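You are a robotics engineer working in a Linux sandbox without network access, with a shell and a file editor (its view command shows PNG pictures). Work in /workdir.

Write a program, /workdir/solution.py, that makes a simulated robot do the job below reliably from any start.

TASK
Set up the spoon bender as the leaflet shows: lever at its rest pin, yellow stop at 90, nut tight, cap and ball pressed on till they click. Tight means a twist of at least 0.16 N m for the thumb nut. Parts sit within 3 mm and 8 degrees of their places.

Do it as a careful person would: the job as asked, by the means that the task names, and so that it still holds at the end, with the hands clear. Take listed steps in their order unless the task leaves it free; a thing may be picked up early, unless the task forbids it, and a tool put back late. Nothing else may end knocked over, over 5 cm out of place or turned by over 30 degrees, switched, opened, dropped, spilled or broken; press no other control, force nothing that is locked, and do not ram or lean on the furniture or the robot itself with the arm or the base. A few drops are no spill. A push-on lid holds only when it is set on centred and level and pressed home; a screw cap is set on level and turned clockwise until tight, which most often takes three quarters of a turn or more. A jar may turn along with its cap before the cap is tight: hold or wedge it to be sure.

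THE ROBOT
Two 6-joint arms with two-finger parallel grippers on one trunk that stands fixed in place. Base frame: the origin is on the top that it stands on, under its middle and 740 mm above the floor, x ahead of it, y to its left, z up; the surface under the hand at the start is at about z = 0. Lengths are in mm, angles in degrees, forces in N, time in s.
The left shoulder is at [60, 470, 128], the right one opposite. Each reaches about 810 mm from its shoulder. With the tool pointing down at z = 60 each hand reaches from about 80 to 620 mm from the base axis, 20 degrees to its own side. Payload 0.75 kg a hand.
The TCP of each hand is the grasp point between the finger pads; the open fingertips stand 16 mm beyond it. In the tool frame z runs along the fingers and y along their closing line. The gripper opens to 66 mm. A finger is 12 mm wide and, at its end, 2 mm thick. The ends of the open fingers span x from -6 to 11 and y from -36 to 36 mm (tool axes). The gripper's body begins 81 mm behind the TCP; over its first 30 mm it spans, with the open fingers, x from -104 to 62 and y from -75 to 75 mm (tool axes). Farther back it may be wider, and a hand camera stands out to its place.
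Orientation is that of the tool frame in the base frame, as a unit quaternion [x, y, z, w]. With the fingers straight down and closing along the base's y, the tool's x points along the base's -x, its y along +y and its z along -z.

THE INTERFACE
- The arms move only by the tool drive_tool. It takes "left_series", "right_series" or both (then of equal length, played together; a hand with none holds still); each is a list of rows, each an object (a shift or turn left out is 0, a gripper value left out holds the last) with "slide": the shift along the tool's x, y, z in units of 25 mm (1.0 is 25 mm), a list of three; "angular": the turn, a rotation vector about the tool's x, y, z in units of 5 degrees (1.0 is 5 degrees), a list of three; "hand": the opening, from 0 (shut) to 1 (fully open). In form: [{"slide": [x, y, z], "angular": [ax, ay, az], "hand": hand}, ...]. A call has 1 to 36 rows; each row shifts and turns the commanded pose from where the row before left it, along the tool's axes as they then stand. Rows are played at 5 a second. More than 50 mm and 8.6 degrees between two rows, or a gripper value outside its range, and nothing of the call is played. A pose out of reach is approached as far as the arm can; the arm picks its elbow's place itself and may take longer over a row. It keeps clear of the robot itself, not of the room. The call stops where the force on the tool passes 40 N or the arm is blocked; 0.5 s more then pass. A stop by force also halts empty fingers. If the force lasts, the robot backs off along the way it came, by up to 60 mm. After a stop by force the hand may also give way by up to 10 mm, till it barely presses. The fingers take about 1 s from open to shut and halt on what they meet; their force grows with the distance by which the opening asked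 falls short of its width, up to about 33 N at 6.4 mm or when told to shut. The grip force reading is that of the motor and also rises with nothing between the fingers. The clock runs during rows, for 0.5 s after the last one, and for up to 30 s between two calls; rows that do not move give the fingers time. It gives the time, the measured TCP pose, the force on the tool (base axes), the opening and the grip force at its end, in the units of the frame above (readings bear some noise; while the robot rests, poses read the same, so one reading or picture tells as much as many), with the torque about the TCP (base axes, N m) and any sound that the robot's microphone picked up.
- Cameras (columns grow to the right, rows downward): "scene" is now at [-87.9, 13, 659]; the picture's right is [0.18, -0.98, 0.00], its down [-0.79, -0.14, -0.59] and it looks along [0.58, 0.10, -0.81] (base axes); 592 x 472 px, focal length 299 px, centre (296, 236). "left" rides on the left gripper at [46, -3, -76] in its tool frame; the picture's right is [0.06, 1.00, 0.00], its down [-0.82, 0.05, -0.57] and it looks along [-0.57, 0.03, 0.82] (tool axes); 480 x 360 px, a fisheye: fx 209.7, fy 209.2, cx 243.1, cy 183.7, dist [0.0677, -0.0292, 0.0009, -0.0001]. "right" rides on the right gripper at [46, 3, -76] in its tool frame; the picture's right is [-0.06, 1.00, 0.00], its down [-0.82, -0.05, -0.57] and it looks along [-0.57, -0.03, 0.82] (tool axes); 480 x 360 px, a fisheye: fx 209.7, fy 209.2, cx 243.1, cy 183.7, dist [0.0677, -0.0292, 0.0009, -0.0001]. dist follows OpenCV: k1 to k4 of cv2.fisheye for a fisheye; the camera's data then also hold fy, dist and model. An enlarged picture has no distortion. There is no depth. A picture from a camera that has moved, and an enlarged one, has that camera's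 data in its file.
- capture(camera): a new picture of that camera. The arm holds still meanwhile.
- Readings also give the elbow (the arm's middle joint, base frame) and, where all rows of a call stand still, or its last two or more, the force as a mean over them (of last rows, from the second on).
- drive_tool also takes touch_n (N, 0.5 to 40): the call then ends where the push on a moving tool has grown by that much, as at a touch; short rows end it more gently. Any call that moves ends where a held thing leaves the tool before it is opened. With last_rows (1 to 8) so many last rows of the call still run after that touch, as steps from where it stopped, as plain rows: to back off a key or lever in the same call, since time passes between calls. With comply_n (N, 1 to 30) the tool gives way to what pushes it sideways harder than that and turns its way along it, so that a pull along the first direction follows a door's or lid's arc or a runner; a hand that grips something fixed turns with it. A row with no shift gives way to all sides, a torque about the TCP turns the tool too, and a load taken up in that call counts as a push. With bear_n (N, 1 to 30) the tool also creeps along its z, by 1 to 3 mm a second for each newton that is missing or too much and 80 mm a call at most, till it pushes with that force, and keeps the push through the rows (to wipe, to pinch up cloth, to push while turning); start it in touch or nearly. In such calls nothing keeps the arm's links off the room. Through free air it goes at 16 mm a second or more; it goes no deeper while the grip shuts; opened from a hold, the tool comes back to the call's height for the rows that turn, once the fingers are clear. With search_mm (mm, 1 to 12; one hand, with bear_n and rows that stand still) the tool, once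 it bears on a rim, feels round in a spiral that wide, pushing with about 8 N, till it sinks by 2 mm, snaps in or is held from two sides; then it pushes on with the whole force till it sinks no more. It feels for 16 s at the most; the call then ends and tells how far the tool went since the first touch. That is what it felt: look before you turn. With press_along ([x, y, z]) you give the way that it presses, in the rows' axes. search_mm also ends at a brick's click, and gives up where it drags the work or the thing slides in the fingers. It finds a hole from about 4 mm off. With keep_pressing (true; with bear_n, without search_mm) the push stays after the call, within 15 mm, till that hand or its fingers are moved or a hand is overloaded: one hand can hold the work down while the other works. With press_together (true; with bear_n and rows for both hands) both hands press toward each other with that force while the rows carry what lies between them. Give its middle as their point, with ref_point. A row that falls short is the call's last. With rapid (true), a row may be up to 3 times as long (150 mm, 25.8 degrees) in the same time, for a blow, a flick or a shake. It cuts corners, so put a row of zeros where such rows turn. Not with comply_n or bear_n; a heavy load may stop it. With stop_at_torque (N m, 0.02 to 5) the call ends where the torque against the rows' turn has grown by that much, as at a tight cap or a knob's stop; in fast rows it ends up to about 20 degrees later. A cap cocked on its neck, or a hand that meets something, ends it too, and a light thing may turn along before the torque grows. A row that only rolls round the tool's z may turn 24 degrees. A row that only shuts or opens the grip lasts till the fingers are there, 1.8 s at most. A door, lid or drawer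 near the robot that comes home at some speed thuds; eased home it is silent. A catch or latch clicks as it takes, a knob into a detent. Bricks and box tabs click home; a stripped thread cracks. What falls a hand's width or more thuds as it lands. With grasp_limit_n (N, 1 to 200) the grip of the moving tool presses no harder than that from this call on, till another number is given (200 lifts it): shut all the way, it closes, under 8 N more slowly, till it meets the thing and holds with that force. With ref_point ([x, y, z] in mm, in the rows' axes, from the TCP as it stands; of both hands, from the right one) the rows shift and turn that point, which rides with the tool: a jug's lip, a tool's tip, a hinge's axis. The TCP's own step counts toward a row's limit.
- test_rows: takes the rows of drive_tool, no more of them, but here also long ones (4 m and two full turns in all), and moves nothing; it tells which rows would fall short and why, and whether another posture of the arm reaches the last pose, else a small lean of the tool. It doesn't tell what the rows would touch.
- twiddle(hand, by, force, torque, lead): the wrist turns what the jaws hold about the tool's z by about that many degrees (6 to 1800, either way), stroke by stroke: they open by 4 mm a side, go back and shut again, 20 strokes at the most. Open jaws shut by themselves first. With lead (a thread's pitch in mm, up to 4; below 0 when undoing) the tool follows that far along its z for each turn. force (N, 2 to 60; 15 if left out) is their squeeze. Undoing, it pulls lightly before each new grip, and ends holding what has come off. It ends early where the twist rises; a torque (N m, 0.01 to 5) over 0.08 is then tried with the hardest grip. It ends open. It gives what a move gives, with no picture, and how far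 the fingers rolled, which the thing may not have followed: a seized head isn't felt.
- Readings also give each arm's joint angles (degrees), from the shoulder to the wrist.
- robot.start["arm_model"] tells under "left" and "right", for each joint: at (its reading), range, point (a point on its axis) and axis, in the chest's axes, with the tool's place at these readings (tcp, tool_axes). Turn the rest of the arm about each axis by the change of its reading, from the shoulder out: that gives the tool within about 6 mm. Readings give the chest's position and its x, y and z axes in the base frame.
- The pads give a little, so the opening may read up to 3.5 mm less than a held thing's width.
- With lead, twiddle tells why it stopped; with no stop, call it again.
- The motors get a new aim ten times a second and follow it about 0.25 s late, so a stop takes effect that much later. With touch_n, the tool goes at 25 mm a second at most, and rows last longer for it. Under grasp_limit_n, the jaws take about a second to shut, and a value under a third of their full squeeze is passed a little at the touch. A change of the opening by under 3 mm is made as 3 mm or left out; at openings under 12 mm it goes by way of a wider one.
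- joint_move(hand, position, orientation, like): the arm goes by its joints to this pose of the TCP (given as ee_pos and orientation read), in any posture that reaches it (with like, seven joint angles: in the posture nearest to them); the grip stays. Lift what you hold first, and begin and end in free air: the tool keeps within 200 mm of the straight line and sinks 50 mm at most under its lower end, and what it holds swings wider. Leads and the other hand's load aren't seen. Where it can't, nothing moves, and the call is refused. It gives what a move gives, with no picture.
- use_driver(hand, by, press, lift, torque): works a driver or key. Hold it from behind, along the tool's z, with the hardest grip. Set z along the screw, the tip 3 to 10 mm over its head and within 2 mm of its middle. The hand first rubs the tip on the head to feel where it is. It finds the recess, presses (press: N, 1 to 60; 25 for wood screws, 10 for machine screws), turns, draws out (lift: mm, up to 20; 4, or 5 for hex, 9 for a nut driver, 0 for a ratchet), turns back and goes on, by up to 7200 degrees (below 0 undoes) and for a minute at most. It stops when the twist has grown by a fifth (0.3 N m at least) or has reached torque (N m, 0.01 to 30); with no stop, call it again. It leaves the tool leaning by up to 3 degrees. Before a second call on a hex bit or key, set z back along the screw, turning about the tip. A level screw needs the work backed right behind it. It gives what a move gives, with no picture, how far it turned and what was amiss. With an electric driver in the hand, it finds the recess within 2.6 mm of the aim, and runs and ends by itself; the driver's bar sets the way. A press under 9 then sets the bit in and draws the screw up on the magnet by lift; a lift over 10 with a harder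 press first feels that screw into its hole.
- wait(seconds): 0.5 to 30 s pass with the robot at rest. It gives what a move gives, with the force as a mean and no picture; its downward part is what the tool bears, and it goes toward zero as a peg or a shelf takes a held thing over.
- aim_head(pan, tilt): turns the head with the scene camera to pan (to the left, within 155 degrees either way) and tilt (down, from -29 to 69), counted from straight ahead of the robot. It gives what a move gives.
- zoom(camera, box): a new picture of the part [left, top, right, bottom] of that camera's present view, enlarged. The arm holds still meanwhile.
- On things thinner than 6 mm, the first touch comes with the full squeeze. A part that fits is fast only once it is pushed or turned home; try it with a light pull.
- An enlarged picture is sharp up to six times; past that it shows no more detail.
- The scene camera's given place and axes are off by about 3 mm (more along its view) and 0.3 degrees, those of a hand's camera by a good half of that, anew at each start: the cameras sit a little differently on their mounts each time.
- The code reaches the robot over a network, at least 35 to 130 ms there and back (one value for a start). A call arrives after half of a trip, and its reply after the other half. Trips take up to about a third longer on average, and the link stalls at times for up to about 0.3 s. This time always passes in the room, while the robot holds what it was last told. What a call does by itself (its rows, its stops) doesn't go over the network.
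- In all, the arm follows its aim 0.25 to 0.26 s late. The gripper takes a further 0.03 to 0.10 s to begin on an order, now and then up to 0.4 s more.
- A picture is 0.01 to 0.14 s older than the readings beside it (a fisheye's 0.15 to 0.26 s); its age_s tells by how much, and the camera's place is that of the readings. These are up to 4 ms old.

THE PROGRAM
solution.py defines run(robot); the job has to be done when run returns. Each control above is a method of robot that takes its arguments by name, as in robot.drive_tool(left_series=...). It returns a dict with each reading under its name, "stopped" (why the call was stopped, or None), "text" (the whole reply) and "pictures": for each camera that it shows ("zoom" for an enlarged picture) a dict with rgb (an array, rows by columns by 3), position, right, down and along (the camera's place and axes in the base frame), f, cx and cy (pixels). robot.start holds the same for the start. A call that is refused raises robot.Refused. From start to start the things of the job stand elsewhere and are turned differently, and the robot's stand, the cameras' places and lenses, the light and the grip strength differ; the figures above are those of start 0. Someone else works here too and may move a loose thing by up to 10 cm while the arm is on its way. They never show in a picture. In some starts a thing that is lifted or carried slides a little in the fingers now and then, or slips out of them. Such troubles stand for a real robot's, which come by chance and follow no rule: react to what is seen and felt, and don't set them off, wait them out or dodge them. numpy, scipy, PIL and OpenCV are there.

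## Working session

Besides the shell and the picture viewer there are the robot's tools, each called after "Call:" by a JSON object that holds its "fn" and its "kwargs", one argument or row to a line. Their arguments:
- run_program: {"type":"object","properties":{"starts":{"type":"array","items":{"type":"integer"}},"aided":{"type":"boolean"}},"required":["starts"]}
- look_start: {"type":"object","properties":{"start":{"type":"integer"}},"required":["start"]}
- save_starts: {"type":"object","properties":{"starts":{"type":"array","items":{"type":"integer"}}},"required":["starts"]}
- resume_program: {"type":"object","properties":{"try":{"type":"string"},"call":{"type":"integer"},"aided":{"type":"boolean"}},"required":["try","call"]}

Start 0 reads:
time_s: 0.0
left_ee_pos: [301.7, 290.6, 318.0]
left_orientation: [0.001, 1.0, 0.005, -0.007]
left_ft_force: [0.3, 0.5, 0.0]
left_ft_torque: [-0.03, 0.0, 0.01]
left_gripper_width: 66.0
left_grip_force: 0.1
left_joint angles: [36.5, -8.1, 0.0, 81.8, 0.0, 107.4, 36.4]
left_elbow: [74.1, 459.8, 432.9]
right_ee_pos: [286.6, -9.7, 244.1]
right_orientation: [-0.005, 1.0, -0.008, -0.004]
right_ft_force: [-0.3, 0.0, 0.1]
right_ft_torque: [-0.04, 0.0, -0.04]
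right_gripper_width: 66.0
right_grip_force: 0.1
right_joint angles: [63.8, 45.5, 0.0, 14.9, 0.1, 120.6, 63.2]
right_elbow: [173.0, -241.1, 295.9]
chest position: [0.0, 0.1, 127.8]
chest axes: [[1.0, -0.0002, 0.0], [0.0002, 1.0, 0.0], [0.0, 0.0, 1.0]]
head pan, tilt: [10.2, 53.9]
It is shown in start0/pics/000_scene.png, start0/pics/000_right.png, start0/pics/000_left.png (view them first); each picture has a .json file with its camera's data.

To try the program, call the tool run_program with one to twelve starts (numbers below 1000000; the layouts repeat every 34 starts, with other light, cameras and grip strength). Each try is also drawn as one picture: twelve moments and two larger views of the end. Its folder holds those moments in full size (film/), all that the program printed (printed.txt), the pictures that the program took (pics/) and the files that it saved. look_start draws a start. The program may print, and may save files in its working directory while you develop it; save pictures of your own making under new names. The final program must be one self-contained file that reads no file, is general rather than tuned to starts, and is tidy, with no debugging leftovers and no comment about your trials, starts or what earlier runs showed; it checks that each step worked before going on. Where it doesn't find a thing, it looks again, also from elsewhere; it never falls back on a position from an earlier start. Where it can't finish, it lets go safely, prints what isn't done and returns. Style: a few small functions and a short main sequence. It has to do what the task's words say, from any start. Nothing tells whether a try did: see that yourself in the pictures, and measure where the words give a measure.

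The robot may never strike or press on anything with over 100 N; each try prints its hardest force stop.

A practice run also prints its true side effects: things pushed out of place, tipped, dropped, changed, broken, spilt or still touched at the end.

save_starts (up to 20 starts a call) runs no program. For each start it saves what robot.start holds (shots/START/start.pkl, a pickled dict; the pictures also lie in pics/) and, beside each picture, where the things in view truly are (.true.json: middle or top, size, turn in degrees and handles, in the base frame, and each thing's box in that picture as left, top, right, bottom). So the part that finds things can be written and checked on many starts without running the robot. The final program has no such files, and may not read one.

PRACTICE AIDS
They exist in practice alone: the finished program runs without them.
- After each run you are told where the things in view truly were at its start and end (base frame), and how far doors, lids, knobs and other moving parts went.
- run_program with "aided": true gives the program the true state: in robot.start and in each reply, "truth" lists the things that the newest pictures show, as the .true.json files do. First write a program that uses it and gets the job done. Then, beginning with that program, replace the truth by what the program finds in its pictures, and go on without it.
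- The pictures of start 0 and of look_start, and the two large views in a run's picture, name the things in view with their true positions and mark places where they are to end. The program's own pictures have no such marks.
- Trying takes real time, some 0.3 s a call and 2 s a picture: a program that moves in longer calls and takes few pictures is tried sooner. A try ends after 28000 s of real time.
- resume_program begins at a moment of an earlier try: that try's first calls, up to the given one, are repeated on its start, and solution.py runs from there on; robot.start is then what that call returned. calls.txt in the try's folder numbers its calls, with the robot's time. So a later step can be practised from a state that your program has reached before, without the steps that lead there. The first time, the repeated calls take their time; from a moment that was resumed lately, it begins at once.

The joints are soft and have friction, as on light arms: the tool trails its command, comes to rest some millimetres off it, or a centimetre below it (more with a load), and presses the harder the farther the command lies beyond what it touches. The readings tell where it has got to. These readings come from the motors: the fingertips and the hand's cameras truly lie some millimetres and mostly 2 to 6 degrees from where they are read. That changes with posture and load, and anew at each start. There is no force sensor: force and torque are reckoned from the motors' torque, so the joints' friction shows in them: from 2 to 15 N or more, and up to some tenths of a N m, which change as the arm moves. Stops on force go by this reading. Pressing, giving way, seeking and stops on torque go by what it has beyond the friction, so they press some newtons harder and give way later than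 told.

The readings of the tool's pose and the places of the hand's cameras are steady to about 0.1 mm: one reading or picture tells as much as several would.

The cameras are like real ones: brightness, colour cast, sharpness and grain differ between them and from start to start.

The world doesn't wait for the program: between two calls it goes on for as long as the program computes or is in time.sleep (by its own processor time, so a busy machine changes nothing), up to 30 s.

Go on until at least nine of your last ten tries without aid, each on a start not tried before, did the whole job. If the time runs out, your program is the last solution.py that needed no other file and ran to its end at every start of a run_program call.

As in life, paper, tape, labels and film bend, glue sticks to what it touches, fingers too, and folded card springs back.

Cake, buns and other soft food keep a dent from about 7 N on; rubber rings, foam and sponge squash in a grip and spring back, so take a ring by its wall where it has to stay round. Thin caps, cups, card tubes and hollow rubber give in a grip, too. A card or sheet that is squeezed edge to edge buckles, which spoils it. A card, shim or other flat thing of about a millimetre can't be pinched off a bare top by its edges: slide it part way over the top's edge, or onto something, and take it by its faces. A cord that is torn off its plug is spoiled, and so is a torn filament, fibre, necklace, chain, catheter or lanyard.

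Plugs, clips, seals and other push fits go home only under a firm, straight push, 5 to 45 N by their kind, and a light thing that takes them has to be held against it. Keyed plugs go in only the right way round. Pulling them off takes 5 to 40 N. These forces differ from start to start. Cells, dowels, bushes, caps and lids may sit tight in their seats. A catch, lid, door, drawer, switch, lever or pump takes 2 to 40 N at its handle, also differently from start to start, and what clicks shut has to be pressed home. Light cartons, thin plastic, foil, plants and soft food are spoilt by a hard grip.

```bash
cd /workdir; ls -laR . | head -50; cat start0/pics/*.json; nproc; python3 -c "import cv2, scipy, numpy; print(cv2.__version__, scipy.__version__, numpy.__version__)"; pip list 2>/dev/null
```

```text
.:
total 16
drwxr-xr-x  4 agent agent 4096 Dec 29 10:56 .
drwxr-xr-x 22 root  root  4096 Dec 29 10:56 ..
drwxr-xr-x  2 agent agent 4096 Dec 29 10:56 pics
drwxr-xr-x  3 agent agent 4096 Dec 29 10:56 start0

./pics:
total 8
drwxr-xr-x 2 agent agent 4096 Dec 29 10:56 .
drwxr-xr-x 4 agent agent 4096 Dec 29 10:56 ..

./start0:
total 12
drwxr-xr-x 3 agent agent 4096 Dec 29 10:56 .
drwxr-xr-x 4 agent agent 4096 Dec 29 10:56 ..
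drwxr-xr-x 2 agent agent 4096 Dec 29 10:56 pics

./start0/pics:
total 920
drwxr-xr-x 2 agent agent   4096 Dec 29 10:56 .
drwxr-xr-x 3 agent agent   4096 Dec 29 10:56 ..
-rw-r--r-- 1 agent agent    272 Jan  1  1970 000_left.json
-rw-r--r-- 1 agent agent 266127 Jan  1  1970 000_left.png
-rw-r--r-- 1 agent agent    272 Jan  1  1970 000_right.json
-rw-r--r-- 1 agent agent 257838 Jan  1  1970 000_right.png
-rw-r--r-- 1 agent agent    193 Jan  1  1970 000_scene.json
-rw-r--r-- 1 agent agent 396257 Jan  1  1970 000_scene.png
{"position": [256.3, 287.7, 394.7], "right": [-0.0576, 0.9982, 0.0123], "down": [0.8252, 0.0406, 0.5634], "along": [0.5619, 0.0426, -0.8261], "f": 209.7, "cx": 243.1, "cy": 183.7, "fy": 209.2, "dist": [0.0677, -0.0292, 0.0009, -0.0001], "model": "fisheye", "age_s": 0.255}{"position": [241.5, -6.0, 320.4], "right": [0.0499, 0.9987, -0.0149], "down": [0.8222, -0.0327, 0.5683], "along": [0.567, -0.0407, -0.8227], "f": 209.7, "cx": 243.1, "cy": 183.7, "fy": 209.2, "dist": [0.0677, -0.0292, 0.0009, -0.0001], "model": "fisheye", "age_s": 0.227}{"position": [-87.9, 13.0, 659.0], "right": [0.177, -0.9842, 0.0], "down": [-0.7948, -0.1429, -0.5898], "along": [0.5805, 0.1044, -0.8075], "f": 299.0, "cx": 296.0, "cy": 236.0, "age_s": 0.034}2
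4.12.0 1.16.1 2.3.5
```

View /workdir/start0/pics/000_scene.png

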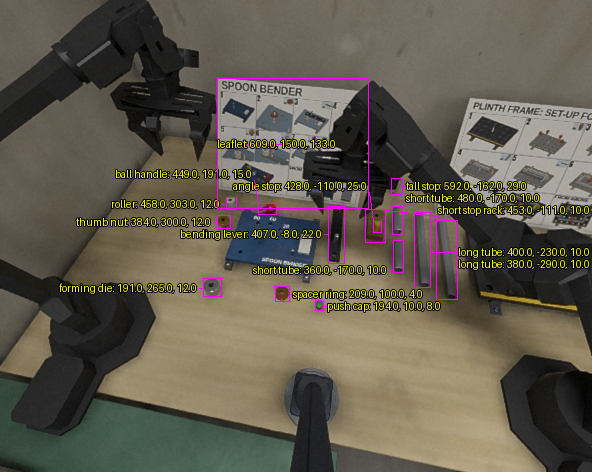

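View /workdir/start0/pics/000_right.png

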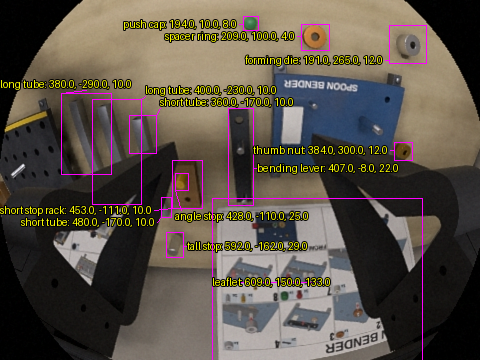

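View /workdir/start0/pics/000_left.png

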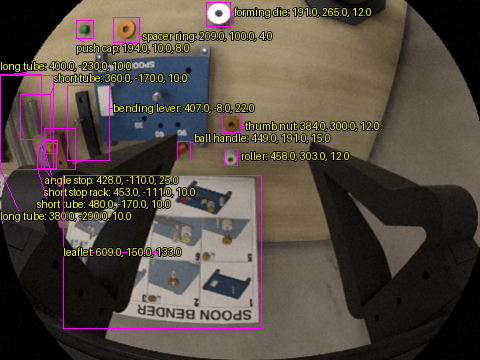

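Call:
{"fn": "save_starts", "kwargs": {
  "starts": [0,1,2,3,4,5,6,7,8,9,10,11,12,13,14,15,16,17,18,19]
}}

```text
shots/0: start.pkl, pics/000_scene.true.json, pics/000_right.true.json, pics/000_left.true.json
shots/1: start.pkl, pics/000_scene.true.json, pics/000_right.true.json, pics/000_left.true.json
shots/2: start.pkl, pics/000_scene.true.json, pics/000_right.true.json, pics/000_left.true.json
shots/3: start.pkl, pics/000_scene.true.json, pics/000_right.true.json, pics/000_left.true.json
shots/4: start.pkl, pics/000_scene.true.json, pics/000_right.true.json, pics/000_left.true.json
shots/5: start.pkl, pics/000_scene.true.json, pics/000_right.true.json, pics/000_left.true.json
shots/6: start.pkl, pics/000_scene.true.json, pics/000_right.true.json, pics/000_left.true.json
shots/7: start.pkl, pics/000_scene.true.json, pics/000_right.true.json, pics/000_left.true.json
shots/8: start.pkl, pics/000_scene.true.json, pics/000_right.true.json, pics/000_left.true.json
shots/9: start.pkl, pics/000_scene.true.json, pics/000_right.true.json, pics/000_left.true.json
shots/10: start.pkl, pics/000_scene.true.json, pics/000_right.true.json, pics/000_left.true.json
shots/11: start.pkl, pics/000_scene.true.json, pics/000_right.true.json, pics/000_left.true.json
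shots/12: start.pkl, pics/000_scene.true.json, pics/000_right.true.json, pics/000_left.true.json
shots/13: start.pkl, pics/000_scene.true.json, pics/000_right.true.json, pics/000_left.true.json
shots/14: start.pkl, pics/000_scene.true.json, pics/000_right.true.json, pics/000_left.true.json
shots/15: start.pkl, pics/000_scene.true.json, pics/000_right.true.json, pics/000_left.true.json
shots/16: start.pkl, pics/000_scene.true.json, pics/000_right.true.json, pics/000_left.true.json
shots/17: start.pkl, pics/000_scene.true.json, pics/000_right.true.json, pics/000_left.true.json
shots/18: start.pkl, pics/000_scene.true.json, pics/000_right.true.json, pics/000_left.true.json
shots/19: start.pkl, pics/000_scene.true.json, pics/000_right.true.json, pics/000_left.true.json
```

Call:
{"fn": "look_start", "kwargs": {
  "start": 1
}}

```text
time_s: 0.0
left_ee_pos: [337.7, 375.9, 298.5]
left_orientation: [0.001, 1.0, 0.004, -0.009]
left_ft_force: [0.1, 0.2, 0.9]
left_ft_torque: [-0.02, 0.01, -0.02]
left_gripper_width: 65.9
left_grip_force: 0.0
left_joint angles: [18.8, -10.4, 0.0, 88.0, -0.1, 103.5, 18.6]
left_elbow: [63.9, 468.9, 434.1]
right_ee_pos: [395.0, -470.1, 202.2]
right_orientation: [-0.004, 1.0, -0.001, -0.009]
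right_ft_force: [-0.3, -0.2, 0.2]
right_ft_torque: [-0.02, 0.0, -0.01]
right_gripper_width: 65.9
right_grip_force: 0.0
right_joint angles: [0.0, -3.7, 0.0, 99.3, -0.1, 85.5, -0.4]
right_elbow: [100.1, -469.8, 431.0]
chest position: [0.0, -0.1, 127.9]
chest axes: [[1.0, 0.0, 0.0], [0.0, 1.0, 0.0], [0.0, 0.0, 1.0]]
head pan, tilt: [27.2, 53.1]
pictures: runs/002_start1/pics/000_scene.png, runs/002_start1/pics/000_right.png, runs/002_start1/pics/000_left.png
```

```bash
cd /workdir; ls shots/0 shots/0/pics; python3 -c "
import json,pickle
for c in ['scene','right','left']:
    print(c)
    d=json.load(open(f'shots/0/pics/000_{c}.true.json'))
    if isinstance(d,list):
        for x in d: print(x)
    else: print(json.dumps(d,indent=0))
s=pickle.load(open('shots/0/start.pkl','rb'))
for k,v in s.items():
    if k!='pictures': print(k,':',v)
print({k:{kk:(vv if kk!='rgb' else vv.shape) for kk,vv in v.items()} for k,v in s['pictures'].items()})
"
```

```text
shots/0:
pics
start.pkl

shots/0/pics:
000_left.json
000_left.png
000_left.true.json
000_right.json
000_right.png
000_right.true.json
000_scene.json
000_scene.png
000_scene.true.json
scene
{
"time_s": 0.0,
"things": [
{
"name": "spacer ring",
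"centre": [
209.0,
100.0,
4.0
],
"size": [
34.0,
34.0,
8.0
],
"yaw": -155.0,
"tilt": 0,
"foot_top_z": [
0.0,
8.0
],
"box": [
275,
286,
289,
301
]
},
{
"name": "bending lever",
"centre": [
407.0,
-8.0,
22.0
],
"size": [
177.0,
30.0,
44.0
],
"yaw": 2.0,
"tilt": 0,
"foot_top_z": [
0.0,
44.0
],
"box": [
328,
206,
344,
263
]
},
{
"name": "forming die",
"centre": [
191.0,
265.0,
12.0
],
"size": [
36.0,
36.0,
24.0
],
"yaw": 99.0,
"tilt": 0,
"foot_top_z": [
0.0,
24.0
],
"box": [
203,
278,
221,
296
]
},
{
"name": "roller",
"centre": [
458.0,
303.0,
12.0
],
"size": [
26.0,
26.0,
24.0
],
"yaw": 169.0,
"tilt": 0,
"foot_top_z": [
0.0,
24.0
],
"box": [
226,
197,
236,
209
]
},
{
"name": "tall stop",
"centre": [
592.0,
-162.0,
29.0
],
"size": [
24.0,
24.0,
58.0
],
"yaw": 179.0,
"tilt": 0,
"foot_top_z": [
0.0,
58.0
],
"box": [
391,
178,
402,
194
]
},
{
"name": "angle stop",
"centre": [
428.0,
-110.0,
25.0
],
"size": [
16.0,
16.0,
42.0
],
"yaw": -92.0,
"tilt": 0,
"foot_top_z": [
4.0,
46.0
],
"box": [
373,
221,
381,
232
]
},
{
"name": "thumb nut",
"centre": [
384.0,
300.0,
12.0
],
"size": [
32.0,
32.0,
24.0
],
"yaw": 30.0,
"tilt": 0,
"foot_top_z": [
0.0,
24.0
],
"box": [
217,
215,
230,
228
]
},
{
"name": "push cap",
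"centre": [
194.0,
10.0,
8.0
],
"size": [
18.0,
18.0,
16.0
],
"yaw": -72.0,
"tilt": 0,
"foot_top_z": [
0.0,
16.0
],
"box": [
315,
300,
323,
310
]
},
{
"name": "ball handle",
"centre": [
449.0,
191.0,
15.0
],
"size": [
33.0,
33.0,
50.0
],
"yaw": 43.0,
"tilt": 80,
"foot_top_z": [
-12.0,
42.0
],
"box": [
258,
203,
276,
214
]
},
{
"name": "short tube",
"centre": [
360.0,
-170.0,
10.0
],
"size": [
83.0,
20.0,
20.0
],
"yaw": 0.0,
"tilt": 0,
"foot_top_z": [
0.0,
20.0
],
"box": [
393,
240,
403,
272
]
},
{
"name": "short stop rack",
"centre": [
453.0,
-111.0,
10.0
],
"size": [
44.0,
94.0,
20.0
],
"yaw": -92.0,
"tilt": 0,
"foot_top_z": [
0.0,
20.0
],
"box": [
365,
209,
385,
242
]
},
{
"name": "long tube",
"centre": [
400.0,
-230.0,
10.0
],
"size": [
224.0,
20.0,
20.0
],
"yaw": 0.0,
"tilt": 0,
"foot_top_z": [
0.0,
20.0
],
"box": [
414,
212,
430,
287
]
},
{
"name": "short tube",
"centre": [
480.0,
-170.0,
10.0
],
"size": [
83.0,
20.0,
20.0
],
"yaw": 0.0,
"tilt": 0,
"foot_top_z": [
0.0,
20.0
],
"box": [
392,
206,
402,
234
]
},
{
"name": "long tube",
"centre": [
380.0,
-290.0,
10.0
],
"size": [
224.0,
20.0,
20.0
],
"yaw": 0.0,
"tilt": 0,
"foot_top_z": [
0.0,
20.0
],
"box": [
436,
220,
457,
299
]
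},
{
"name": "leaflet",
"centre": [
609.0,
150.0,
133.0
],
"size": [
420.0,
193.0,
265.0
],
"yaw": -90.0,
"tilt": 0,
"foot_top_z": [
0.0,
265.0
],
"box": [
217,
78,
368,
208
]
}
]
}
right
{
"time_s": 0.0,
"things": [
{
"name": "spacer ring",
"centre": [
209.0,
100.0,
4.0
],
"size": [
34.0,
34.0,
8.0
],
"yaw": -155.0,
"tilt": 0,
"foot_top_z": [
0.0,
8.0
],
"box": [
301,
24,
329,
50
]
},
{
"name": "bending lever",
"centre": [
407.0,
-8.0,
22.0
],
"size": [
177.0,
30.0,
44.0
],
"yaw": 2.0,
"tilt": 0,
"foot_top_z": [
0.0,
44.0
],
"box": [
228,
108,
253,
205
]
},
{
"name": "forming die",
"centre": [
191.0,
265.0,
12.0
],
"size": [
36.0,
36.0,
24.0
],
"yaw": 99.0,
"tilt": 0,
"foot_top_z": [
0.0,
24.0
],
"box": [
389,
25,
426,
63
]
},
{
"name": "roller",
"centre": [
458.0,
303.0,
12.0
],
"size": [
26.0,
26.0,
24.0
],
"yaw": 169.0,
"tilt": 0,
"foot_top_z": [
0.0,
24.0
]
},
{
"name": "tall stop",
"centre": [
592.0,
-162.0,
29.0
],
"size": [
24.0,
24.0,
58.0
],
"yaw": 179.0,
"tilt": 0,
"foot_top_z": [
0.0,
58.0
],
"box": [
166,
232,
183,
257
]
},
{
"name": "angle stop",
"centre": [
428.0,
-110.0,
25.0
],
"size": [
16.0,
16.0,
42.0
],
"yaw": -92.0,
"tilt": 0,
"foot_top_z": [
4.0,
46.0
],
"box": [
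175,
173,
188,
190
]
},
{
"name": "thumb nut",
"centre": [
384.0,
300.0,
12.0
],
"size": [
32.0,
32.0,
24.0
],
"yaw": 30.0,
"tilt": 0,
"foot_top_z": [
0.0,
24.0
],
"box": [
394,
142,
412,
160
]
},
{
"name": "push cap",
"centre": [
194.0,
10.0,
8.0
],
"size": [
18.0,
18.0,
16.0
],
"yaw": -72.0,
"tilt": 0,
"foot_top_z": [
0.0,
16.0
],
"box": [
243,
16,
258,
30
]
},
{
"name": "ball handle",
"centre": [
449.0,
191.0,
15.0
],
"size": [
33.0,
33.0,
50.0
],
"yaw": 43.0,
"tilt": 80,
"foot_top_z": [
-12.0,
42.0
]
},
{
"name": "short tube",
"centre": [
360.0,
-170.0,
10.0
],
"size": [
83.0,
20.0,
20.0
],
"yaw": 0.0,
"tilt": 0,
"foot_top_z": [
0.0,
20.0
],
"box": [
129,
115,
156,
153
]
},
{
"name": "short stop rack",
"centre": [
453.0,
-111.0,
10.0
],
"size": [
44.0,
94.0,
20.0
],
"yaw": -92.0,
"tilt": 0,
"foot_top_z": [
0.0,
20.0
],
"box": [
172,
160,
202,
208
]
},
{
"name": "long tube",
"centre": [
400.0,
-230.0,
10.0
],
"size": [
224.0,
20.0,
20.0
],
"yaw": 0.0,
"tilt": 0,
"foot_top_z": [
0.0,
20.0
],
"box": [
92,
99,
141,
204
]
},
{
"name": "short tube",
"centre": [
480.0,
-170.0,
10.0
],
"size": [
83.0,
20.0,
20.0
],
"yaw": 0.0,
"tilt": 0,
"foot_top_z": [
0.0,
20.0
],
"box": [
161,
197,
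171,
217
]
},
{
"name": "long tube",
"centre": [
380.0,
-290.0,
10.0
],
"size": [
224.0,
20.0,
20.0
],
"yaw": 0.0,
"tilt": 0,
"foot_top_z": [
0.0,
20.0
],
"box": [
61,
93,
111,
174
]
},
{
"name": "leaflet",
"centre": [
609.0,
150.0,
133.0
],
"size": [
420.0,
193.0,
265.0
],
"yaw": -90.0,
"tilt": 0,
"foot_top_z": [
0.0,
265.0
],
"box": [
212,
198,
422,
365
]
}
]
}
left
{
"time_s": 0.0,
"things": [
{
"name": "spacer ring",
"centre": [
209.0,
100.0,
4.0
],
"size": [
34.0,
34.0,
8.0
],
"yaw": -155.0,
"tilt": 0,
"foot_top_z": [
0.0,
8.0
],
"box": [
113,
17,
139,
42
]
},
{
"name": "bending lever",
"centre": [
407.0,
-8.0,
22.0
],
"size": [
177.0,
30.0,
44.0
],
"yaw": 2.0,
"tilt": 0,
"foot_top_z": [
0.0,
44.0
],
"box": [
67,
85,
109,
160
]
},
{
"name": "forming die",
"centre": [
191.0,
265.0,
12.0
],
"size": [
36.0,
36.0,
24.0
],
"yaw": 99.0,
"tilt": 0,
"foot_top_z": [
0.0,
24.0
],
"box": [
206,
2,
230,
26
]
},
{
"name": "roller",
"centre": [
458.0,
303.0,
12.0
],
"size": [
26.0,
26.0,
24.0
],
"yaw": 169.0,
"tilt": 0,
"foot_top_z": [
0.0,
24.0
],
"box": [
224,
149,
237,
165
]
},
{
"name": "tall stop",
"centre": [
592.0,
-162.0,
29.0
],
"size": [
24.0,
24.0,
58.0
],
"yaw": 179.0,
"tilt": 0,
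"foot_top_z": [
0.0,
58.0
]
},
{
"name": "angle stop",
"centre": [
428.0,
-110.0,
25.0
],
"size": [
16.0,
16.0,
42.0
],
"yaw": -92.0,
"tilt": 0,
"foot_top_z": [
4.0,
46.0
],
"box": [
45,
140,
57,
153
]
},
{
"name": "thumb nut",
"centre": [
384.0,
300.0,
12.0
],
"size": [
32.0,
32.0,
24.0
],
"yaw": 30.0,
"tilt": 0,
"foot_top_z": [
0.0,
24.0
],
"box": [
222,
115,
241,
132
]
},
{
"name": "push cap",
"centre": [
194.0,
10.0,
8.0
],
"size": [
18.0,
18.0,
16.0
],
"yaw": -72.0,
"tilt": 0,
"foot_top_z": [
0.0,
16.0
],
"box": [
76,
20,
93,
38
]
},
{
"name": "ball handle",
"centre": [
449.0,
191.0,
15.0
],
"size": [
33.0,
33.0,
50.0
],
"yaw": 43.0,
"tilt": 80,
"foot_top_z": [
-12.0,
42.0
],
"box": [
177,
141,
190,
161
]
},
{
"name": "short tube",
"centre": [
360.0,
-170.0,
10.0
],
"size": [
83.0,
20.0,
20.0
],
"yaw": 0.0,
"tilt": 0,
"foot_top_z": [
0.0,
20.0
],
"box": [
20,
94,
50,
139
]
},
{
"name": "short stop rack",
"centre": [
453.0,
-111.0,
10.0
],
"size": [
44.0,
94.0,
20.0
],
"yaw": -92.0,
"tilt": 0,
"foot_top_z": [
0.0,
20.0
],
"box": [
44,
128,
75,
169
]
},
{
"name": "long tube",
"centre": [
400.0,
-230.0,
10.0
],
"size": [
224.0,
20.0,
20.0
],
"yaw": 0.0,
"tilt": 0,
"foot_top_z": [
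0.0,
20.0
],
"box": [
0,
75,
53,
169
]
},
{
"name": "short tube",
"centre": [
480.0,
-170.0,
10.0
],
"size": [
83.0,
20.0,
20.0
],
"yaw": 0.0,
"tilt": 0,
"foot_top_z": [
0.0,
20.0
],
"box": [
37,
143,
56,
168
]
},
{
"name": "long tube",
"centre": [
380.0,
-290.0,
10.0
],
"size": [
224.0,
20.0,
20.0
],
"yaw": 0.0,
"tilt": 0,
"foot_top_z": [
0.0,
20.0
],
"box": [
-4,
74,
41,
169
]
},
{
"name": "leaflet",
"centre": [
609.0,
150.0,
133.0
],
"size": [
420.0,
193.0,
265.0
],
"yaw": -90.0,
"tilt": 0,
"foot_top_z": [
0.0,
265.0
],
"box": [
63,
175,
261,
328
]
}
]
}
stopped : None
text : time_s: 0.0
left_ee_pos: [301.7, 290.6, 318.0]
left_orientation: [0.001, 1.0, 0.005, -0.007]
left_ft_force: [0.3, 0.5, 0.0]
left_ft_torque: [-0.03, 0.0, 0.01]
left_gripper_width: 66.0
left_grip_force: 0.1
left_joint angles: [36.5, -8.1, 0.0, 81.8, 0.0, 107.4, 36.4]
left_elbow: [74.1, 459.8, 432.9]
right_ee_pos: [286.6, -9.7, 244.1]
right_orientation: [-0.005, 1.0, -0.008, -0.004]
right_ft_force: [-0.3, 0.0, 0.1]
right_ft_torque: [-0.04, 0.0, -0.04]
right_gripper_width: 66.0
right_grip_force: 0.1
right_joint angles: [63.8, 45.5, 0.0, 14.9, 0.1, 120.6, 63.2]
right_elbow: [173.0, -241.1, 295.9]
chest position: [0.0, 0.1, 127.8]
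chest axes: [[1.0, -0.0002, 0.0], [0.0002, 1.0, 0.0], [0.0, 0.0, 1.0]]
head pan, tilt: [10.2, 53.9]
time_s : 0.0
left_ee_pos : [301.7, 290.6, 318.0]
left_orientation : [0.001, 1.0, 0.005, -0.007]
left_ft_force : [0.3, 0.5, 0.0]
left_ft_torque : [-0.03, 0.0, 0.01]
left_gripper_width : 66.0
left_grip_force : 0.1
left_joint angles : [36.5, -8.1, 0.0, 81.8, 0.0, 107.4, 36.4]
left_elbow : [74.1, 459.8, 432.9]
right_ee_pos : [286.6, -9.7, 244.1]
right_orientation : [-0.005, 1.0, -0.008, -0.004]
right_ft_force : [-0.3, 0.0, 0.1]
right_ft_torque : [-0.04, 0.0, -0.04]
right_gripper_width : 66.0
right_grip_force : 0.1
right_joint angles : [63.8, 45.5, 0.0, 14.9, 0.1, 120.6, 63.2]
right_elbow : [173.0, -241.1, 295.9]
chest position : [0.0, 0.1, 127.8]
chest axes : [[1.0, -0.0002, 0.0], [0.0002, 1.0, 0.0], [0.0, 0.0, 1.0]]
head pan, tilt : [10.2, 53.9]
arm_model : {'left': {'at': [36.51, -8.09, 0.0, 81.75, 0.04, 107.38, 36.43], 'range': [[-175.0, 175.0], [-104.0, 70.0], [0.0, 0.0], [2.0, 178.0], [-175.0, 175.0], [-105.0, 126.0], [-175.0, 175.0]], 'point': [[60.0, 470.0, -48.0], [60.0, 470.0, 0.0], [60.0, 470.0, 0.0], [73.5, 460.0, 305.4], [227.7, 345.8, 361.7], [304.8, 288.7, 389.8], [303.3, 289.8, 285.1]], 'axis': [[0.0, 0.0, -1.0], [0.595, 0.8037, 0.0], [0.0, 0.0, 0.0], [0.595, 0.8037, 0.0], [-0.7713, 0.571, -0.2813], [0.5952, 0.8036, -0.0007], [0.0151, -0.0103, 0.9998]], 'slides': [False, False, False, False, False, False, False], 'tcp': [301.9, 290.8, 190.1], 'tool_axes': [[-0.9999, 0.0008, 0.0143], [0.001, 0.9999, 0.0103], [-0.0143, 0.0103, -0.9998]]}, 'right': {'at': [63.75, 45.52, 0.0, 14.89, 0.11, 120.62, 63.15], 'range': [[-175.0, 175.0], [-104.0, 70.0], [0.0, 0.0], [2.0, 178.0], [-175.0, 175.0], [-105.0, 126.0], [-175.0, 175.0]], 'point': [[60.0, -470.0, -48.0], [60.0, -470.0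, 0.0], [60.0, -470.0, 0.0], [173.1, -240.6, 167.7], [250.0, -84.6, 266.5], [288.5, -6.6, 315.8], [287.5, -8.2, 211.1]], 'axis': [[0.0, 0.0, 1.0], [-0.8969, 0.4422, 0.0], [0.0, 0.0, 0.0], [-0.8969, 0.4422, 0.0], [0.3846, 0.78, 0.4937], [-0.8973, 0.4414, 0.0017], [-0.0095, -0.0155, -0.9998]], 'slides': [False, False, False, False, False, False, False], 'tcp': [286.7, -9.7, 116.1], 'tool_axes': [[-0.9999, -0.0106, 0.0089], [-0.0108, 0.9998, -0.0154], [-0.0087, -0.0155, -0.9998]]}}
{'scene': {'position': array([-87.9,  13. , 659. ]), 'right': array([ 0.177 , -0.9842,  0.    ]), 'down': array([-0.7948, -0.1429, -0.5898]), 'along': array([ 0.5805,  0.1044, -0.8075]), 'f': 299.0, 'cx': 296.0, 'cy': 236.0, 'age_s': 0.034, 'rgb': (472, 592, 3)}, 'right': {'position': array([241.5,  -6. , 320.4]), 'right': array([ 0.0499,  0.9987, -0.0149]), 'down': array([ 0.8222, -0.0327,  0.5683]), 'along': array([ 0.567 , -0.0407, -0.8227]), 'f': 209.7, 'cx': 243.1, 'cy': 183.7, 'fy': 209.2, 'dist': array([ 0.0677, -0.0292,  0.0009, -0.0001]), 'model': 'fisheye', 'age_s': 0.227, 'rgb': (360, 480, 3)}, 'left': {'position': array([256.3, 287.7, 394.7]), 'right': array([-0.0576,  0.9982,  0.0123]), 'down': array([0.8252, 0.0406, 0.5634]), 'along': array([ 0.5619,  0.0426, -0.8261]), 'f': 209.7, 'cx': 243.1, 'cy': 183.7, 'fy': 209.2, 'dist': array([ 0.0677, -0.0292,  0.0009, -0.0001]), 'model': 'fisheye', 'age_s': 0.255, 'rgb': (360, 480, 3)}}
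```

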